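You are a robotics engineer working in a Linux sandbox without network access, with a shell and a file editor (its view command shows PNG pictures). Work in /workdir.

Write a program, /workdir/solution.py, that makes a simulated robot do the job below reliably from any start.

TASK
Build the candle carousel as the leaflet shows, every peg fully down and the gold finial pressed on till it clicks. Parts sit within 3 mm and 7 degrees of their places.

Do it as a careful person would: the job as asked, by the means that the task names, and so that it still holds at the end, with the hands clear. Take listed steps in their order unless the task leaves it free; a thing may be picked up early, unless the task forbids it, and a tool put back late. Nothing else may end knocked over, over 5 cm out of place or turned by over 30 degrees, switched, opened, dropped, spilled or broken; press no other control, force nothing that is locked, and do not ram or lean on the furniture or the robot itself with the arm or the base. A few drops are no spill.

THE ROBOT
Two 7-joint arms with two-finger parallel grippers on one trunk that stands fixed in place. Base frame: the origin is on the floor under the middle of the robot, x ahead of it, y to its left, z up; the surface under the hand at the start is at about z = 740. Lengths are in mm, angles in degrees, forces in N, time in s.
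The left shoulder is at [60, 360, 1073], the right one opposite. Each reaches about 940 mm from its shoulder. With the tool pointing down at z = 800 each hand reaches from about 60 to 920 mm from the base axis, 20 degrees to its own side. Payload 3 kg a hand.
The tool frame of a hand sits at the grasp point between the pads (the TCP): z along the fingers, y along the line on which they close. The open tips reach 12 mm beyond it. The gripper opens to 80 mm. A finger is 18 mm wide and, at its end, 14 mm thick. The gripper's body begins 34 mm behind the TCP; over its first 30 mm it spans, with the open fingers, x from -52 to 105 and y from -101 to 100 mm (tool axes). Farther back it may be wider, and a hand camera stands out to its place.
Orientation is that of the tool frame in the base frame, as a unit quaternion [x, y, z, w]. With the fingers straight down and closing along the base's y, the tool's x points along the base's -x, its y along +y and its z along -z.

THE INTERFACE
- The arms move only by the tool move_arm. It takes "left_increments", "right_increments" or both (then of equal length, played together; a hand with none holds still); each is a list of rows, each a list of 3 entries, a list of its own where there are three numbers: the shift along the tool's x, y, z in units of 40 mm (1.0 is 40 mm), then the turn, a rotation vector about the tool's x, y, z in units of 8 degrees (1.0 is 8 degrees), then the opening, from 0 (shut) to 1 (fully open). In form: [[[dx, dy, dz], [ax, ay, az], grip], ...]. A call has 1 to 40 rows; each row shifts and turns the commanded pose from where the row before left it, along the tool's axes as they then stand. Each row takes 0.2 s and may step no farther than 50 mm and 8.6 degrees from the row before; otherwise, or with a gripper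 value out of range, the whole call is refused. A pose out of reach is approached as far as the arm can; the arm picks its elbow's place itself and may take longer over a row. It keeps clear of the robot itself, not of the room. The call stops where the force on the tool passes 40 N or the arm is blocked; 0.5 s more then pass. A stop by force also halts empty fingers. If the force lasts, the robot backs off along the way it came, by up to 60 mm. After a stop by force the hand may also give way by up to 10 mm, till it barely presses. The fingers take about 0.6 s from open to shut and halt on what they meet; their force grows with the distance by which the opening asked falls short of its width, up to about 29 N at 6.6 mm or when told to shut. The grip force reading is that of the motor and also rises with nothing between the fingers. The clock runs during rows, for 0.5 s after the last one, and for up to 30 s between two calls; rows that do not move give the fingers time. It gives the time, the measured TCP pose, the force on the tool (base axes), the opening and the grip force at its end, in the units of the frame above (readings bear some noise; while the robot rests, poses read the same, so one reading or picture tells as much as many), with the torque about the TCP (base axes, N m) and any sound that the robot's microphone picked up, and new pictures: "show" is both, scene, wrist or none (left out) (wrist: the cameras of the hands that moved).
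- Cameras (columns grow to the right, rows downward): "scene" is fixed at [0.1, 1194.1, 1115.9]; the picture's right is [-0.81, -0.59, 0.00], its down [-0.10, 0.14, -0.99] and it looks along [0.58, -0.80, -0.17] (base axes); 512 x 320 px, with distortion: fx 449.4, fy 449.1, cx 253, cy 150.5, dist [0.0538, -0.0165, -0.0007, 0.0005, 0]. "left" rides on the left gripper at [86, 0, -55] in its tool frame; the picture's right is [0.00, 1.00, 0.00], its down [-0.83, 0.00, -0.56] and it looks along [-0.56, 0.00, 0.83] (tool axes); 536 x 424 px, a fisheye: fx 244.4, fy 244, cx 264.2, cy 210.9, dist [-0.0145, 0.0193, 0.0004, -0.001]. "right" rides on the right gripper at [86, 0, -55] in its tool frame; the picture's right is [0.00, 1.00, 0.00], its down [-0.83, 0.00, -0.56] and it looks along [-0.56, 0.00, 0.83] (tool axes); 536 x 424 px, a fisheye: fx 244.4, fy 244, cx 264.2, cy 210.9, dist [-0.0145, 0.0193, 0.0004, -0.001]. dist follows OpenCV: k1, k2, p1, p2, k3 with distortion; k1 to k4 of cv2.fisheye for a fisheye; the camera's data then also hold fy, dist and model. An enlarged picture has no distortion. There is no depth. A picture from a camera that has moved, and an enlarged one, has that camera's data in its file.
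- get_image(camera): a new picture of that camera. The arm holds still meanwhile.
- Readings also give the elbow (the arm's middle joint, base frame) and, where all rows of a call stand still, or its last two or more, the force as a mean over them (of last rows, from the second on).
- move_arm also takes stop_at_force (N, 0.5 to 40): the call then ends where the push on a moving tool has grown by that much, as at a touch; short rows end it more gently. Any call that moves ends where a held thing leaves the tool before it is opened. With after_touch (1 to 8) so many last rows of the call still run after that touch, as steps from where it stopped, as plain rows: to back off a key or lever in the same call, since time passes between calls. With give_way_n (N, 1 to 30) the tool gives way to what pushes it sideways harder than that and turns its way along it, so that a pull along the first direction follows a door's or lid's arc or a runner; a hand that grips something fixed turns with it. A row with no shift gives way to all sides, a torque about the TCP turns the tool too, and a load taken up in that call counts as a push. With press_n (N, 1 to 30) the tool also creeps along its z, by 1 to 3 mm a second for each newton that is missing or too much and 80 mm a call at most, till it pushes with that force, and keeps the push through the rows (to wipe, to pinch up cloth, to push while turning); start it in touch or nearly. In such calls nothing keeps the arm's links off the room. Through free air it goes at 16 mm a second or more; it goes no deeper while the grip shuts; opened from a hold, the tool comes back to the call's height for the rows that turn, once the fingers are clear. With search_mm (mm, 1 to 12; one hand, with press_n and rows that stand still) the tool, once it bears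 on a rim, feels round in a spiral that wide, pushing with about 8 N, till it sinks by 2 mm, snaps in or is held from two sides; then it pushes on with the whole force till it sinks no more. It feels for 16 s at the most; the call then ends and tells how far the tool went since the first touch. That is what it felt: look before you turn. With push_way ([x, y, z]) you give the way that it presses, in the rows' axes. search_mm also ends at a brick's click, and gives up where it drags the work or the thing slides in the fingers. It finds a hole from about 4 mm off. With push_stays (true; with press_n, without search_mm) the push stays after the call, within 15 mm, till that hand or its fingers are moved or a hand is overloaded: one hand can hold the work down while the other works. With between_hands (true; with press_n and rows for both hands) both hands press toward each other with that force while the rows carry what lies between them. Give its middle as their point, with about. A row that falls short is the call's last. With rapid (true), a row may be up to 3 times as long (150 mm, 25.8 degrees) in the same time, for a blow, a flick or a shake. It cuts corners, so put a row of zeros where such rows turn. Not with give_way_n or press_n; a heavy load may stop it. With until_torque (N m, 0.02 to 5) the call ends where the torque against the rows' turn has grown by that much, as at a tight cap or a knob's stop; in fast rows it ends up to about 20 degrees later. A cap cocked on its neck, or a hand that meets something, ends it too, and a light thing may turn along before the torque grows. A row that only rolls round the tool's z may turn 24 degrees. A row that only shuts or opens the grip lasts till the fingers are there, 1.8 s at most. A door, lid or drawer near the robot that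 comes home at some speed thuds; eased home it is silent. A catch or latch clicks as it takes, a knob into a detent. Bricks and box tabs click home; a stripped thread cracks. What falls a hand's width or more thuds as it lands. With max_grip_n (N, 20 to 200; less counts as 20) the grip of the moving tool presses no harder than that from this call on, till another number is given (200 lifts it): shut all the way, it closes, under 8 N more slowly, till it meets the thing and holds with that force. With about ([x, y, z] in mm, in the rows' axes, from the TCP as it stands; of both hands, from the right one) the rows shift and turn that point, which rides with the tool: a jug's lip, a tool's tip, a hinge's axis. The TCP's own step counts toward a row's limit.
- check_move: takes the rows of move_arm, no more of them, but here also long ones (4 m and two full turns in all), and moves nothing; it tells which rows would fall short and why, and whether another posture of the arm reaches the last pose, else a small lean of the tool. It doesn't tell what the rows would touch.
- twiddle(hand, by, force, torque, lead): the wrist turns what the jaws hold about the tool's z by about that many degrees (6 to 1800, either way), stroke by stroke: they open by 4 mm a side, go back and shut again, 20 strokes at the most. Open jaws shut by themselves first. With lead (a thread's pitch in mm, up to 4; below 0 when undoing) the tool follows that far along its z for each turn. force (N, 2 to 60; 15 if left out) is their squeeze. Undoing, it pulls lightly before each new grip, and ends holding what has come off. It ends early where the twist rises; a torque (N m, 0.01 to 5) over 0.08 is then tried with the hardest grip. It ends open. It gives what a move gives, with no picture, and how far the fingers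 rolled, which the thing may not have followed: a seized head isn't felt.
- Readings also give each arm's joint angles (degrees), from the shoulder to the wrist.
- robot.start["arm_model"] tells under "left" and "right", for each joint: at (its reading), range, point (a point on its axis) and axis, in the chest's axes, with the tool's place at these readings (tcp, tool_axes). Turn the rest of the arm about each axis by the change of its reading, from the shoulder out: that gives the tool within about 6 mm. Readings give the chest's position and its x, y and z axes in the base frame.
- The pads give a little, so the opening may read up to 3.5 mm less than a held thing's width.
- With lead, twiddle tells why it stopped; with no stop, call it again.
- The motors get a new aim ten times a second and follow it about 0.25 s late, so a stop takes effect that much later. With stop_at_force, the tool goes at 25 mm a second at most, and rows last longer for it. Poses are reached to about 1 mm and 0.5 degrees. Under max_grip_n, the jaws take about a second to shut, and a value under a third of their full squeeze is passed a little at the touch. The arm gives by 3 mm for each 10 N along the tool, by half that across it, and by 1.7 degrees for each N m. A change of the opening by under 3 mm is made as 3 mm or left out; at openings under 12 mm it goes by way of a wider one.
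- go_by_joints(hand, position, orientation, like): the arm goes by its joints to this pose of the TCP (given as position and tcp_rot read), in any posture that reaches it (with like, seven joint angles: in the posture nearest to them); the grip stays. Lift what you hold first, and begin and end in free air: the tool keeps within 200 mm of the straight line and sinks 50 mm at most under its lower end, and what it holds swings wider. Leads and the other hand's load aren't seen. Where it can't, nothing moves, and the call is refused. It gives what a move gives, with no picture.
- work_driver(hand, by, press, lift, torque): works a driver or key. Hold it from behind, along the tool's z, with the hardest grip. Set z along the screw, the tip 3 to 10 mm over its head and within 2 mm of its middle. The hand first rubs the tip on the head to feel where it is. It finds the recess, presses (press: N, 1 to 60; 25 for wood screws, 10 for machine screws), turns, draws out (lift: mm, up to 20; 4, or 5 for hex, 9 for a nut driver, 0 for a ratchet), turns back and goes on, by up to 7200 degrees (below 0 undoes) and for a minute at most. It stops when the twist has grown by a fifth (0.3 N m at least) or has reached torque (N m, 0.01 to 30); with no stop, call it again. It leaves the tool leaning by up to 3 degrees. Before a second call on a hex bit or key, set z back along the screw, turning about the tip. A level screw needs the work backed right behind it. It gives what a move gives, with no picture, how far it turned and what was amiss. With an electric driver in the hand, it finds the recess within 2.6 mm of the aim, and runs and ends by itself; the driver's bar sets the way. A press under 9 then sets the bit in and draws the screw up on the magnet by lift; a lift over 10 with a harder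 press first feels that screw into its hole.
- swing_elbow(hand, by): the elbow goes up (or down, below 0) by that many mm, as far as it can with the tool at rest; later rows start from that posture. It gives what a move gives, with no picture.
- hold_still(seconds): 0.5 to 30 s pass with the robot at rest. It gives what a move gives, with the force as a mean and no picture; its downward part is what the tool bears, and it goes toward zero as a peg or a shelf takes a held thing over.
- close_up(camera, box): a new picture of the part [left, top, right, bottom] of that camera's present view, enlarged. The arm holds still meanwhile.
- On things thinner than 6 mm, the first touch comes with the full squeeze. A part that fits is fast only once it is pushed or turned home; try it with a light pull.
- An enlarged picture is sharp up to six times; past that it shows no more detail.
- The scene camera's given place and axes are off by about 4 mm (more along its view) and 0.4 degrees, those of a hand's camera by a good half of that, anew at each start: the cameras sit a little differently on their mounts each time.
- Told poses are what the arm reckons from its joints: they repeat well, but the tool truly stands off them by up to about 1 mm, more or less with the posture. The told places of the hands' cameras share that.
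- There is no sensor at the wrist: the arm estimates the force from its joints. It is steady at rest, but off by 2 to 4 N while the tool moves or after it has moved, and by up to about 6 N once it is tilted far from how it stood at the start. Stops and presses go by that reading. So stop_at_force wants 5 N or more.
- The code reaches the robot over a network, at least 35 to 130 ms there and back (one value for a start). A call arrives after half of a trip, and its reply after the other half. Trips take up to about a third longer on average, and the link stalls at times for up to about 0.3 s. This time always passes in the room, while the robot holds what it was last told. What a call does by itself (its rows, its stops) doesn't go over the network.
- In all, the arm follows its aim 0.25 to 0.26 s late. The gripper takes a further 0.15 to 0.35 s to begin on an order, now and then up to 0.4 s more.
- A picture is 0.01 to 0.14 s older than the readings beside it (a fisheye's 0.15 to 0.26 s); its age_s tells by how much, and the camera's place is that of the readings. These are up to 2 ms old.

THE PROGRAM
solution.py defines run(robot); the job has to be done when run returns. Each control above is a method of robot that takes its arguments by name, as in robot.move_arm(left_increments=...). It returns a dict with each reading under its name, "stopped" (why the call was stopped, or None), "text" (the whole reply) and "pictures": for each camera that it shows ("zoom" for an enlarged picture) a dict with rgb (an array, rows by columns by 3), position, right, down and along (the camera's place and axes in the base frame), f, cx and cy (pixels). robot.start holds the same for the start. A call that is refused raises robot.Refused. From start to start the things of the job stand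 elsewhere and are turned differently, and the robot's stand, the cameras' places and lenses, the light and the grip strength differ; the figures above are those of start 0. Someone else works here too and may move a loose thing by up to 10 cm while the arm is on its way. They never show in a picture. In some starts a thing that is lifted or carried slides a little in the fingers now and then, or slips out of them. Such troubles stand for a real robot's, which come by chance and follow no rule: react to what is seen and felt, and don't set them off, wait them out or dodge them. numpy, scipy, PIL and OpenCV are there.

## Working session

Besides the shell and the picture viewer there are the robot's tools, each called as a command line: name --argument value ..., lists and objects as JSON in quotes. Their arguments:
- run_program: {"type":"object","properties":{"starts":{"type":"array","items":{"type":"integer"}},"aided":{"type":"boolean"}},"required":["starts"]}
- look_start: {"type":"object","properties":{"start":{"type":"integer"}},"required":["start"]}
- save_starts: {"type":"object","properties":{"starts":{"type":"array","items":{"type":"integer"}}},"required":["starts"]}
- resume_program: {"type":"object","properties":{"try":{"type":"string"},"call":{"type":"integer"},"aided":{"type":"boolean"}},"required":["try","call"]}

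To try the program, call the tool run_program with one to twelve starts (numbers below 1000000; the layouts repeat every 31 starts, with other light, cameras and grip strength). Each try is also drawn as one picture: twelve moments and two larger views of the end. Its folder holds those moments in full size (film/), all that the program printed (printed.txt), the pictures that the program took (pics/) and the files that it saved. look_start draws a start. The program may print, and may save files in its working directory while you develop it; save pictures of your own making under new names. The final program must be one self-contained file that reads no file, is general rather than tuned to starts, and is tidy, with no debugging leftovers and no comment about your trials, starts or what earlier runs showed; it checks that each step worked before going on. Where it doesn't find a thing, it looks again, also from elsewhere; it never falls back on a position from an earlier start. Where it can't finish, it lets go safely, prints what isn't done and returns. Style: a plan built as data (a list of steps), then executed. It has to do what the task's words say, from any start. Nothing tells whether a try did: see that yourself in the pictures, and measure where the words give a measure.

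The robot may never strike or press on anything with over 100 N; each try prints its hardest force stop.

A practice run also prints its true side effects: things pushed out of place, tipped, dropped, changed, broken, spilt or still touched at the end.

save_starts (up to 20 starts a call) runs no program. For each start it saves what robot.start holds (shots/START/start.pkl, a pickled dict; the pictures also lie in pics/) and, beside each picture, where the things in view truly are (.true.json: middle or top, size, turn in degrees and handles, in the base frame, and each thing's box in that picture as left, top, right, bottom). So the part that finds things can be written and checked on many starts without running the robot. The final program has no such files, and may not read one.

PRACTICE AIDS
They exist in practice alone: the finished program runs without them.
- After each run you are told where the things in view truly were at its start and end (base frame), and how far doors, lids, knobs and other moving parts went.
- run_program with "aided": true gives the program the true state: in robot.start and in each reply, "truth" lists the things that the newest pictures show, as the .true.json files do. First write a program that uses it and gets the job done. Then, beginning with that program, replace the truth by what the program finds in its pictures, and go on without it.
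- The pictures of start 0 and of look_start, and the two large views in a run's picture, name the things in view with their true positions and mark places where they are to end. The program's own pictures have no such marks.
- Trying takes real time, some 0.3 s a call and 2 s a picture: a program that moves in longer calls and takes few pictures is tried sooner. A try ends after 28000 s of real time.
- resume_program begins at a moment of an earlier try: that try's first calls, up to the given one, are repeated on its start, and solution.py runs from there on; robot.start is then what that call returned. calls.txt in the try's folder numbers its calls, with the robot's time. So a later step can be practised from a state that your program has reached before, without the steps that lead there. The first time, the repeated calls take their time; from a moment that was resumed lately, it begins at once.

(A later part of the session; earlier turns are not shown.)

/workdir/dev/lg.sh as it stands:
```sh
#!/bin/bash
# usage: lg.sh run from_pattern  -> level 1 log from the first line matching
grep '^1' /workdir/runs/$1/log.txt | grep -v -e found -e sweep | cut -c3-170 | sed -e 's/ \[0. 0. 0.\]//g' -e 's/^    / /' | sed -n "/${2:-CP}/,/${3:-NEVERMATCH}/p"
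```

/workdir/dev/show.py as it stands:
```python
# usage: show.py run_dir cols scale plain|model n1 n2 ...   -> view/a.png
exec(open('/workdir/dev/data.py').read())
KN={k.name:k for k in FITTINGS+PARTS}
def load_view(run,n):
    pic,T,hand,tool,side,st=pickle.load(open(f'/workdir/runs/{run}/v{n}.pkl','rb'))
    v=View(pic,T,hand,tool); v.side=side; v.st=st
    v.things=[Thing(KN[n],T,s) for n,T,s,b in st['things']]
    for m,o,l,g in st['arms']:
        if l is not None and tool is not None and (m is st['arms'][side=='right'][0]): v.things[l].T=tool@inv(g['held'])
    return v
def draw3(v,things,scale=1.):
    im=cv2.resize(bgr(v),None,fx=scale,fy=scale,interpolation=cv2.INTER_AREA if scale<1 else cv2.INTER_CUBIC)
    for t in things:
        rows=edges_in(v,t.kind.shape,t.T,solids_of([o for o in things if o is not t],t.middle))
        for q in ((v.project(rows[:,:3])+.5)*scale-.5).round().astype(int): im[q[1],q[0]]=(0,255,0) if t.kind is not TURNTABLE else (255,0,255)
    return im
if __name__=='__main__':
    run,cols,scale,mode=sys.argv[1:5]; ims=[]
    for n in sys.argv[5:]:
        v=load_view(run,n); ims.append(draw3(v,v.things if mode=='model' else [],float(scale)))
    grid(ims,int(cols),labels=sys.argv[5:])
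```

run_program --starts '[80,116,75,74,88,104]'

```text
start 80: the program ran to its end; ended at 1140 s after 624 calls; force stops 0; side effects: none; picture: runs/028_start80/film.png
truly, at the start (base frame, mm): carousel plinth middle [689.0, 0.0, 756.0], turned 7.0 degrees; carousel turntable middle [873.0, 443.0, 807.0], turned 93.0 degrees; carousel snowman middle [559.0, 302.0, 751.0], turned -73.0 degrees; carousel snowman middle [668.0, 237.0, 778.0], turned -28.0 degrees; carousel snowman middle [608.0, 177.0, 778.0], turned 34.0 degrees; carousel pillar middle [626.0, 370.0, 801.0], turned -88.0 degrees; carousel pillar middle [681.0, 372.0, 801.0], turned -88.0 degrees; carousel pillar middle [736.0, 373.0, 801.0], turned -88.0 degrees; carousel canopy middle [767.0, 232.0, 760.0], turned -88.0 degrees; vane hub middle [869.0, -330.0, 764.0], turned 113.0 degrees; carousel vane middle [588.0, -228.0, 750.0], turned 130.0 degrees; carousel vane middle [667.0, -235.0, 763.0], turned -87.0 degrees; carousel vane middle [717.0, -232.0, 763.0], turned -87.0 degrees; carousel vane middle [766.0, -230.0, 763.0], turned -87.0 degrees; carousel vane middle [816.0, -227.0, 763.0], turned -87.0 degrees; carousel vane middle [861.0, -442.0, 750.0], turned -178.0 degrees
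truly, at the end (base frame, mm): carousel plinth middle [690.0, 0.0, 756.0], turned 7.0 degrees; carousel turntable middle [689.0, 0.0, 818.0], turned 3.0 degrees; carousel snowman middle [715.0, 17.0, 793.0], turned -91.0 degrees; carousel snowman middle [691.0, -29.0, 793.0], turned 81.0 degrees; carousel snowman middle [663.0, 14.0, 793.0], turned -107.0 degrees; carousel pillar middle [752.0, -27.0, 800.0], turned 60.0 degrees; carousel pillar middle [682.0, 68.0, 800.0], turned -109.0 degrees; carousel pillar middle [635.0, -40.0, 800.0], turned 55.0 degrees; carousel canopy middle [676.0, -10.0, 844.0], turned 127.0 degrees; vane hub middle [690.0, 0.0, 885.0], turned -114.0 degrees; carousel vane middle [662.0, -62.0, 892.0], turned -114.0 degrees; carousel vane middle [717.0, 63.0, 893.0], turned 66.0 degrees; carousel vane middle [649.0, 55.0, 893.0], turned 126.0 degrees; carousel vane middle [622.0, -7.0, 893.0], turned -174.0 degrees; carousel vane middle [730.0, -55.0, 892.0], turned -54.0 degrees; carousel vane middle [758.0, 7.0, 893.0], turned 6.0 degrees
The carousel is built.
built 19 real 2773 MB 626

start 116: the program ran to its end; ended at 660 s after 407 calls; force stops 0; side effects: none; picture: runs/028_start116/film.png
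truly, at the start (base frame, mm): carousel plinth middle [729.0, -34.0, 756.0], turned 20.0 degrees; carousel turntable middle [804.0, 375.0, 818.0], turned 103.0 degrees; carousel snowman middle [585.0, 273.0, 778.0], turned -179.0 degrees; carousel snowman middle [680.0, 407.0, 778.0], turned 128.0 degrees; carousel snowman middle [585.0, 234.0, 778.0], turned 96.0 degrees; carousel pillar middle [619.0, 371.0, 801.0], turned -91.0 degrees; carousel pillar middle [674.0, 370.0, 801.0], turned -91.0 degrees; carousel pillar middle [729.0, 368.0, 801.0], turned -91.0 degrees; carousel canopy middle [753.0, 226.0, 760.0], turned -91.0 degrees; vane hub middle [884.0, -393.0, 763.0], turned 12.0 degrees; carousel vane middle [555.0, -255.0, 751.0], turned 65.0 degrees; carousel vane middle [656.0, -247.0, 763.0], turned -92.0 degrees; carousel vane middle [683.0, -445.0, 750.0], turned -38.0 degrees; carousel vane middle [756.0, -250.0, 763.0], turned -92.0 degrees; carousel vane middle [806.0, -251.0, 763.0], turned -92.0 degrees; carousel vane middle [856.0, -253.0, 763.0], turned -92.0 degrees
truly, at the end (base frame, mm): carousel plinth middle [680.0, -5.0, 756.0], turned 20.0 degrees; carousel turntable middle [680.0, -5.0, 818.0], turned 19.0 degrees; carousel snowman middle [651.0, 1.0, 793.0], turned 70.0 degrees; carousel snowman middle [700.0, 18.0, 793.0], turned 125.0 degrees; carousel snowman middle [690.0, -33.0, 793.0], turned 91.0 degrees; carousel pillar middle [747.0, -17.0, 800.0], turned 137.0 degrees; carousel pillar middle [657.0, 59.0, 800.0], turned -100.0 degrees; carousel pillar middle [636.0, -57.0, 800.0], turned -55.0 degrees; carousel canopy middle [669.0, -19.0, 844.0], turned 140.0 degrees; vane hub middle [937.0, -428.0, 756.0],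 turned 12.0 degrees; carousel vane middle [555.0, -255.0, 751.0], turned 65.0 degrees; carousel vane middle [656.0, -247.0, 763.0], turned -92.0 degrees; carousel vane middle [683.0, -445.0, 750.0], turned -38.0 degrees; carousel vane middle [756.0, -250.0, 763.0], turned -92.0 degrees; carousel vane middle [806.0, -251.0, 763.0], turned -92.0 degrees; carousel vane middle [856.0, -253.0, 763.0], turned -92.0 degrees
a hub is not where it was.
there is no way to take a hub.
there is no way to take a hub.
there is no way to take a hub.
there is no way to take a hub.
there is no way to take a hub.
there is no way to take a hub.
ments)
    ~~~~~~^^^^^^^^^^^^^^^^^^
  File "solution.py", line 2181, in advance
    if not self.fetch(step, things) and not any(self.fetch(step_of(t), [t], True) for t in scene.beside(things)):
           ~~~~~~~~~~^^^^^^^^^^^^^^
  File "solution.py", line 2341, in f
    if self.troubles >= ABORT or time.time() - T0 > LONGEST_RUN or max([t.layings for t in self.scene.things] + [0]) > 3: raise RuntimeError('dev abort')
                                                                                                                          ^^^^^^^^^^^^^^^^^^^^^^^^^^^^^^^
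RuntimeError: dev abort

built 11 real 1416 MB 622

start 75: the program ran to its end; ended at 1057 s after 605 calls; force stops 0; side effects: none; picture: runs/028_start75/film.png
truly, at the start (base frame, mm): carousel plinth middle [730.0, -70.0, 756.0], turned 32.0 degrees; carousel turntable middle [865.0, 347.0, 818.0], turned -143.0 degrees; carousel snowman middle [665.0, 296.0, 778.0], turned -174.0 degrees; carousel snowman middle [682.0, 140.0, 778.0], turned -167.0 degrees; carousel snowman middle [587.0, 123.0, 770.0], turned 118.0 degrees; carousel pillar middle [638.0, 334.0, 801.0], turned -90.0 degrees; carousel pillar middle [693.0, 334.0, 801.0], turned -90.0 degrees; carousel pillar middle [748.0, 333.0, 801.0], turned -90.0 degrees; carousel canopy middle [774.0, 191.0, 760.0], turned -90.0 degrees; vane hub middle [800.0, -501.0, 763.0], turned -42.0 degrees; carousel vane middle [613.0, -305.0, 763.0], turned -89.0 degrees; carousel vane middle [678.0, -504.0, 750.0], turned -143.0 degrees; carousel vane middle [713.0, -303.0, 763.0], turned -89.0 degrees; carousel vane middle [763.0, -302.0, 763.0], turned -89.0 degrees; carousel vane middle [813.0, -301.0, 763.0], turned -89.0 degrees; carousel vane middle [897.0, -344.0, 750.0], turned 56.0 degrees
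truly, at the end (base frame, mm): carousel plinth middle [666.0, -25.0, 756.0], turned 31.0 degrees; carousel turntable middle [666.0, -25.0, 818.0], turned 32.0 degrees; carousel snowman middle [637.0, -26.0, 793.0], turned 114.0 degrees; carousel snowman middle [681.0, 2.0, 793.0], turned -148.0 degrees; carousel snowman middle [682.0, -50.0, 793.0], turned 149.0 degrees; carousel pillar middle [734.0, -23.0, 800.0], turned -77.0 degrees; carousel pillar middle [631.0, 33.0, 800.0], turned -86.0 degrees; carousel pillar middle [634.0, -85.0, 800.0], turned -46.0 degrees; carousel canopy middle [684.0, -25.0, 844.0], turned -88.0 degrees; vane hub middle [666.0, -25.0, 885.0], turned -88.0 degrees; carousel vane middle [669.0, -93.0, 893.0], turned -88.0 degrees; carousel vane middle [724.0, 11.0, 892.0], turned 32.0 degrees; carousel vane middle [726.0, -57.0, 893.0], turned -28.0 degrees; carousel vane middle [608.0, -60.0, 893.0], turned -148.0 degrees; carousel vane middle [606.0, 8.0, 892.0], turned 152.0 degrees; carousel vane middle [665.0, 43.0, 892.0], turned 92.0 degrees
the vane has shifted in the fingers.
The carousel is built.
built 19 real 2439 MB 627

start 74: the program ran to its end; ended at 1464 s after 826 calls; force stops 0; side effects: none; picture: runs/028_start74/film.png
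truly, at the start (base frame, mm): carousel plinth middle [662.0, 81.0, 756.0], turned -172.0 degrees; carousel turntable middle [743.0, 528.0, 810.0], turned 66.0 degrees; carousel snowman middle [556.0, 535.0, 770.0], turned 69.0 degrees; carousel snowman middle [604.0, 536.0, 770.0], turned -98.0 degrees; carousel snowman middle [491.0, 374.0, 778.0], turned 123.0 degrees; carousel pillar middle [504.0, 438.0, 801.0], turned -83.0 degrees; carousel pillar middle [558.0, 444.0, 801.0], turned -83.0 degrees; carousel pillar middle [613.0, 451.0, 801.0], turned -83.0 degrees; carousel canopy middle [657.0, 313.0, 760.0], turned -83.0 degrees; vane hub middle [746.0, -314.0, 764.0], turned -89.0 degrees; carousel vane middle [516.0, -154.0, 763.0], turned -84.0 degrees; carousel vane middle [566.0, -149.0, 763.0], turned -84.0 degrees; carousel vane middle [616.0, -144.0, 763.0], turned -84.0 degrees; carousel vane middle [517.0, -346.0, 750.0], turned 138.0 degrees; carousel vane middle [715.0, -134.0, 763.0], turned -84.0 degrees; carousel vane middle [765.0, -129.0, 763.0], turned -84.0 degrees
truly, at the end (base frame, mm): carousel plinth middle [638.0, 71.0, 756.0], turned -173.0 degrees; carousel turntable middle [638.0, 71.0, 818.0], turned 66.0 degrees; carousel snowman middle [665.0, 59.0, 793.0], turned -22.0 degrees; carousel snowman middle [634.0, 101.0, 793.0], turned -101.0 degrees; carousel snowman middle [613.0, 54.0, 793.0], turned 163.0 degrees; carousel pillar middle [575.0, 98.0, 800.0], turned -151.0 degrees; carousel pillar middle [646.0, 3.0, 800.0], turned -175.0 degrees; carousel pillar middle [692.0, 112.0, 800.0], turned -117.0 degrees; carousel canopy middle [640.0, 54.0, 844.0], turned -173.0 degrees; vane hub middle [637.0, 71.0, 886.0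], turned -114.0 degrees; carousel vane middle [677.0, 16.0, 893.0], turned -54.0 degrees; carousel vane middle [665.0, 134.0, 894.0], turned 66.0 degrees; carousel vane middle [673.0, 73.0, 850.0], turned -97.0 degrees; carousel vane middle [610.0, 9.0, 891.0], turned -114.0 degrees; carousel vane middle [569.0, 64.0, 890.0], turned -174.0 degrees; carousel vane middle [597.0, 126.0, 892.0], turned 126.0 degrees
the vane does not show in its seat.
a vane is not where it was.
a vane was not found.
a vane was not found.
~^^^^^^^^^^^^^^^^^^^^^^^^
  File "solution.py", line 2200, in attempt
    action(self, *arguments)
    ~~~~~~^^^^^^^^^^^^^^^^^^
  File "solution.py", line 2176, in advance
    self.look_for(step.kind)
    ~~~~~~~~~~~~~^^^^^^^^^^^
  File "solution.py", line 2341, in f
    if self.troubles >= ABORT or time.time() - T0 > LONGEST_RUN or max([t.layings for t in self.scene.things] + [0]) > 3: raise RuntimeError('dev abort')
                                                                                                                          ^^^^^^^^^^^^^^^^^^^^^^^^^^^^^^^
RuntimeError: dev abort

built 18 real 3679 MB 653

start 88: the program ran to its end; ended at 1022 s after 574 calls; force stops 0; side effects: none; picture: runs/028_start88/film.png
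truly, at the start (base frame, mm): carousel plinth middle [633.0, 26.0, 756.0], turned -48.0 degrees; carousel turntable middle [840.0, 473.0, 810.0], turned -67.0 degrees; carousel snowman middle [835.0, 254.0, 778.0], turned 44.0 degrees; carousel snowman middle [618.0, 213.0, 778.0], turned -78.0 degrees; carousel snowman middle [557.0, 296.0, 778.0], turned 177.0 degrees; carousel pillar middle [590.0, 419.0, 801.0], turned -94.0 degrees; carousel pillar middle [645.0, 415.0, 801.0], turned -94.0 degrees; carousel pillar middle [700.0, 412.0, 801.0], turned -94.0 degrees; carousel canopy middle [718.0, 268.0, 760.0], turned -94.0 degrees; vane hub middle [852.0, -388.0, 763.0], turned 63.0 degrees; carousel vane middle [570.0, -199.0, 763.0], turned -90.0 degrees; carousel vane middle [704.0, -371.0, 758.0], turned -17.0 degrees; carousel vane middle [670.0, -199.0, 763.0], turned -90.0 degrees; carousel vane middle [720.0, -199.0, 763.0], turned -90.0 degrees; carousel vane middle [770.0, -199.0, 763.0], turned -90.0 degrees; carousel vane middle [820.0, -199.0, 763.0], turned -90.0 degrees
truly, at the end (base frame, mm): carousel plinth middle [633.0, 26.0, 756.0], turned -48.0 degrees; carousel turntable middle [633.0, 26.0, 818.0], turned -170.0 degrees; carousel snowman middle [628.0, 55.0, 793.0], turned 15.0 degrees; carousel snowman middle [661.0, 15.0, 793.0], turned -25.0 degrees; carousel snowman middle [611.0, 7.0, 793.0], turned 161.0 degrees; carousel pillar middle [569.0, 47.0, 800.0], turned -126.0 degrees; carousel pillar middle [684.0, 72.0, 800.0], turned -130.0 degrees; carousel pillar middle [647.0, -41.0, 800.0], turned 171.0 degrees; carousel canopy middle [637.0, 9.0, 844.0], turned -168.0 degrees; vane hub middle [633.0, 26.0, 885.0],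 turned -168.0 degrees; carousel vane middle [612.0, -39.0, 892.0], turned -108.0 degrees; carousel vane middle [679.0, -25.0, 892.0], turned -48.0 degrees; carousel vane middle [588.0, 77.0, 893.0], turned 132.0 degrees; carousel vane middle [655.0, 90.0, 893.0], turned 72.0 degrees; carousel vane middle [700.0, 40.0, 892.0], turned 12.0 degrees; carousel vane middle [567.0, 12.0, 892.0], turned -168.0 degrees
a hub is not where it was.
The carousel is built.
built 19 real 2560 MB 616

start 104: the program ran to its end; ended at 1092 s after 636 calls; force stops 0; side effects: none; picture: runs/028_start104/film.png
truly, at the start (base frame, mm): carousel plinth middle [778.0, -1.0, 756.0], turned 161.0 degrees; carousel turntable middle [890.0, 364.0, 810.0], turned -19.0 degrees; carousel snowman middle [730.0, 334.0, 759.0], turned -38.0 degrees; carousel snowman middle [843.0, 242.0, 778.0], turned -124.0 degrees; carousel snowman middle [703.0, 400.0, 778.0], turned -179.0 degrees; carousel pillar middle [597.0, 365.0, 801.0], turned -90.0 degrees; carousel pillar middle [652.0, 365.0, 801.0], turned -90.0 degrees; carousel pillar middle [707.0, 364.0, 801.0], turned -90.0 degrees; carousel canopy middle [733.0, 222.0, 760.0], turned -90.0 degrees; vane hub middle [837.0, -417.0, 764.0], turned -74.0 degrees; carousel vane middle [582.0, -277.0, 754.0], turned 92.0 degrees; carousel vane middle [656.0, -254.0, 763.0], turned -94.0 degrees; carousel vane middle [706.0, -258.0, 763.0], turned -94.0 degrees; carousel vane middle [607.0, -448.0, 749.0], turned -19.0 degrees; carousel vane middle [805.0, -266.0, 763.0], turned -94.0 degrees; carousel vane middle [855.0, -270.0, 763.0], turned -94.0 degrees
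truly, at the end (base frame, mm): carousel plinth middle [683.0, -1.0, 756.0], turned 160.0 degrees; carousel turntable middle [683.0, -1.0, 818.0], turned -79.0 degrees; carousel snowman middle [703.0, -23.0, 793.0], turned 173.0 degrees; carousel snowman middle [654.0, -6.0, 793.0], turned -41.0 degrees; carousel snowman middle [693.0, 27.0, 793.0], turned 163.0 degrees; carousel pillar middle [750.0, 10.0, 800.0], turned -68.0 degrees; carousel pillar middle [640.0, 51.0, 800.0], turned -80.0 degrees; carousel pillar middle [659.0, -65.0, 800.0], turned -98.0 degrees; carousel canopy middle [677.0, -17.0, 844.0], turned 160.0 degrees; vane hub middle [683.0, -1.0, 885.0], turned -20.0 degrees; carousel vane middle [747.0, -25.0, 892.0], turned -20.0 degrees; carousel vane middle [672.0, 66.0, 893.0], turned 100.0 degrees; carousel vane middle [619.0, 22.0, 893.0], turned 160.0 degrees; carousel vane middle [736.0, 42.0, 893.0], turned 40.0 degrees; carousel vane middle [695.0, -69.0, 892.0], turned -80.0 degrees; carousel vane middle [631.0, -45.0, 892.0], turned -140.0 degrees
The carousel is built.
built 19 real 2690 MB 718
```

```bash
cd /workdir; dev/lg.sh 028_start74 | grep -B22 -A8 'does not show' | cut -c1-170; grep -B22 'does not show' runs/028_start74/log.txt | grep -v '^3' | cut -c1-190; dev/lg.sh 028_start116 'fetch ..hub' | head -40; dev/lg.sh 028_start75 | grep -B6 -A3 TROUBLE;  grep 'CP' runs/028_start104/log.txt | awk '{print $3,$4,$(NF-1),$NF}' | tr '\n' ';' | cut -c1-2500
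```

```text
 seated hub 0.86 [-0.1 -0.5 -0.8] [ 0.5 -0.1  0.1]
CP 357 fetch ['finial']  real 1463 MB (638, 528)
 review finial 0.76 [ 619.1 -319.1  753.9] [  8.5  82.  -22. ]
CP 362 take  right finial at [ 637. -325.  757.] tilt 37 twist 0 w21 firm True [-7.41  0.   26.41] real 1481 MB (638, 528)
 grip w19.6 finial 0.65 [-0.2 -0.3  0.3] [-0.7  0.1  0.4]
CP 369 set_in ['finial'] [638.  73. 893.] tilt 45 blind 0.0 real 1501 MB (638, 528)
 grip w19.6 finial 0.53 [-0.3 -0.1 -0.1] [-0.1  0.6 -0.4]
 base hub 0.85 [-0.7 -0.1 -0.5] [0.4 0.2 0.1]
 down 0.0 0.0  finial 1.56 [ 0.2 -0.5 -0. ]
 seated finial 0.75 [ 0.4 -0.6  1.5] [ 0. -0. -0.]
CP 380 press ['finial', 'finial']  real 1564 MB (638, 528)
  #384 t689.3 r n19 [633.7  72.  947.2] F[0.  0.3 3.3] w0.0 q[ 35  36   3  85  -2  58 -66] {'stop_at_force': 26} stopped in row 18 (right hand): the force on the tool c
 pressed snap finial -0.79
CP 386 fetch ['vane']  real 1615 MB (638, 528)
 review vane 0.77 [610.8 -94.8 765.7] [  3.4   2.6 -84.8]
CP 393 take  left vane at [ 616. -148.  767.] tilt 5 twist 0 w9 firm True [25.72  0.    9.98] real 1673 MB (638, 530)
 grip w9.4 vane 0.68 [ 0.2  0.2 -0.5] [ 1.1 -1.1  0. ]
CP 400 set_in ['vane'] [656.  75. 893.] tilt 7 blind 0.0 real 1690 MB (638, 530)
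 grip w9.4 vane 0.56 [0.  0.  0.2] [ 0.5  0.2 -0. ]
 base hub 0.70 [ 1.2 -1.1 -0.4] [-0.3  0.3 -0.3]
 down 0.0 0.0  vane -0.11 [-0.4 -1.2 -0. ]
 seated vane 0.03 [0.  0.  0.4] [-0.2  1.5  1.7]
 TROUBLE the vane does not show in its seat 0.00
CP 412 fetch ['vane']  real 1746 MB (638, 530)
 review vane 0.10 [657.1  72.6 890.8] [-7.7 -0.6 14.3]
 again vane 0.10 [657.1  72.6 890.8] [-7.7 -0.6 14.3]
 over? vane 0.02 [658.3  74.4 906.1] [169.4  23.4  -3.1]
 TROUBLE a vane is not where it was 0.00
CP 417 look_for   real 1761 MB (638, 530)
CP 417 scan   real 1761 MB (638, 530)
 correct plinth 0.46 [637.4  70.5 739.4] [ 0.1  0.  36.8]
2   #398 t728.0 l n3 [ 613.2 -121.3  790.2] F[1.1 1.3 1.4] w9.4    
2   #399 t729.3 l n3 [ 613.1 -121.5  820.4] F[0.3 3.4 1.2] w9.4    
2   #400 picture
1     grip w9.4 vane 0.68 [ 0.2  0.2 -0.5] [ 1.1 -1.1  0. ]
1 CP 400 set_in ['vane'] [656.  75. 893.] tilt 7 blind 0.0 real 1690 MB (638, 530)
2   #402 t734.6 l n20 [686.3  39.6 951.4] F[-0.5  1.8  1.7] w9.4 q[27 31  0 94 -5 49 38]   
2   #403 picture
2   #404 t736.6 l n6 [682.1  77.3 951.8] F[ 1.2 -0.2  2.2] w9.4    
2   #405 picture
1     grip w9.4 vane 0.56 [0.  0.  0.2] [ 0.5  0.2 -0. ]
1     sweep hub 0.00 [76.4 76.2 60.6] [0. 0. 0.]
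1     base hub 0.70 [ 1.2 -1.1 -0.4] [-0.3  0.3 -0.3]
2   #406 t740.4 l n7 [683.4  76.5 922.2] F[0.4 1.2 3.4] w9.4    
2   #407 t744.1 l n15 [683.5  76.4 905.4] F[1.4 0.7 1.1] w9.2 q[ 25  31   0 101  -4  40  35] {'stop_at_force': 5} stopped in row 15 (left hand): the force on the tool changed 
2   #408 t745.5 l n4 [683.   75.6 902.2] F[1.9 1.  4.4] w9.2  {'stop_at_force': 5}  
1     down 0.0 0.0  vane -0.11 [-0.4 -1.2 -0. ] [0. 0. 0.]
2   #409 picture
2   #410 t746.7 l n1 [683.1  76.2 900.6] F[2.2 1.2 0.9] w19.2    
2   #411 t748.5 l n6 [682.7  76.4 935.4] F[0.1 3.9 0.3] w19.2    
2   #412 picture
1     seated vane 0.03 [0.  0.  0.4] [-0.2  1.5  1.7]
1     TROUBLE the vane does not show in its seat 0.00 [0. 0. 0.] [0. 0. 0.]
CP 337 fetch ['hub']  real 1247 MB (622, 499)
 review hub 0.06 [ 884.2 -398.4  753.7] [ -32.     0.4 -161.1]
 again hub 0.06 [ 884.2 -398.4  753.7] [ -32.     0.4 -161.1]
 TROUBLE a hub is not where it was 0.00
CP 344 look_for   real 1274 MB (622, 499)
CP 344 scan   real 1274 MB (622, 499)
 correct right tray 0.56 [ 729.7 -310.9  739.2] [ 0.1  0.2 -1.5]
CP 358 fetch ['hub']  real 1301 MB (622, 499)
 review hub 0.92 [ 937.6 -428.   740.3] [  -0.1   -0.1 -108. ]
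 review hub 0.93 [ 937.8 -427.9  740. ] [  -0.1   -0.1 -108. ]
 TROUBLE there is no way to take a hub 0.00
CP 367 fetch ['hub']  real 1323 MB (622, 499)
 review hub 0.93 [ 937.7 -427.9  740.2] [  -0.1   -0.1 -108. ]
 review hub 0.92 [ 937.6 -427.8  740. ] [  -0.1   -0.1 -108. ]
 TROUBLE there is no way to take a hub 0.00
CP 375 fetch ['hub']  real 1338 MB (622, 499)
 review hub 0.93 [ 937.7 -427.8  740.1] [  -0.1   -0.  -108. ]
 review hub 0.92 [ 937.8 -428.   739.9] [  -0.    -0.2 -108. ]
 TROUBLE there is no way to take a hub 0.00
CP 383 fetch ['hub']  real 1360 MB (622, 499)
 review hub 0.93 [ 937.8 -427.7  740.1] [  -0.1   -0.1 -108. ]
 review hub 0.93 [ 937.5 -427.8  740.2] [  -0.1   -0.1 -108. ]
 TROUBLE there is no way to take a hub 0.00
CP 391 fetch ['hub']  real 1378 MB (622, 499)
 review hub 0.94 [ 937.7 -428.   740. ] [  -0.1   -0.1 -108. ]
 review hub 0.92 [ 938.2 -428.2  739.5] [   0.1   -0.2 -108.1]
 TROUBLE there is no way to take a hub 0.00
CP 399 fetch ['hub']  real 1397 MB (622, 499)
 review hub 0.93 [ 937.5 -427.8  740.4] [  -0.1   -0.  -108. ]
 review hub 0.93 [ 937.8 -427.9  740. ] [  -0.    -0.1 -108. ]
 TROUBLE there is no way to take a hub 0.00
CP 407 fetch ['hub']  real 1416 MB (622, 499)
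Traceback (most recent call last):
CP 517 set_in ['vane'] [667.  -5. 892.] tilt 16 blind 0.0 real 2039 MB (627, 502)
 grip w9.4 vane 0.67 [ 0.1  0.2 -0.2] [ 1.5 -0.4  0. ]
 base hub 0.57 [-1.1  0.4  0.3] [1.6 0.6 0.3]
 down 0.0 0.0  vane 8.75 [-0.  -0.4 -0. ]
 grip w8.6 vane 0.62 [1.2 0.1 4.2] [5.4 6.9 0.4]
 TROUBLE the vane has shifted in the fingers 0.00
CP 534 hand_over   real 2117 MB (627, 502)
 meeting [0.38 0.38 0.32] vane 0.38 [ 0.1  0.5 -1.1] [ 0.4  0.1 -0.4]
 meeting [0.44 0.44 0.29] vane 0.44 [ 0.2  0.2 -0.2] [0.3 0.1 0.1]
0 survey (115, 110);48 draw_near (622, 510);48 shove (622, 510);61 fetch (675, 511);68 take (675, 552);75 set_in (675, 511);86 fetch (675, 511);91 take (675, 552);98 set_in (675, 511);108 fetch (675, 511);113 take (675, 552);120 set_in (675, 511);130 fetch (675, 511);135 take (675, 552);142 lay_down (675, 511);147 fetch (675, 511);156 unwind (675, 552);163 take (675, 511);170 set_in (675, 511);181 true_up (675, 511);183 unwind (675, 511);190 fetch (675, 511);195 take (675, 552);203 set_in (675, 511);214 fetch (675, 511);219 take (675, 552);226 set_in (675, 511);237 fetch (675, 511);242 take (675, 552);249 set_in (675, 511);259 fetch (675, 511);266 take (675, 552);273 set_in (675, 511);283 fetch (675, 511);293 take (675, 511);301 set_in (675, 511);312 fetch (675, 511);317 take (675, 552);325 set_in (675, 511);335 fetch (675, 511);342 take (675, 552);349 set_in (675, 511);360 fetch (675, 511);367 take (675, 552);374 set_in (675, 511);384 fetch (675, 511);389 take (675, 552);396 set_in (675, 511);407 press (675, 511);413 fetch (675, 511);419 take (675, 553);426 set_in (675, 512);437 fetch (675, 512);442 take (675, 553);449 set_in (675, 512);462 fetch (675, 512);468 take (675, 553);475 set_in (675, 512);486 fetch (675, 512);491 take (675, 553);498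 set_in (675, 512);509 fetch (675, 512);519 take (675, 512);526 hand_over (675, 512);540 hand_over (675, 512);540 unwind (675, 512);559 set_in (675, 512);572 fetch (675, 512);572 shove (675, 512);585 fetch (718, 512);590 take (718, 553);597 set_in (718, 512);609 inspect (718, 512);617 true_up (718, 512);621 shove (718, 512);634 put_away (718, 512);
```

```bash
cd /workdir && python dev/show.py 028_start74 3 0.9 model 403 405 409 412 415 417; ls runs/028_start74/v41*
```

```text
runs/028_start74/v412.pkl
runs/028_start74/v415.pkl
runs/028_start74/v417.pkl
```

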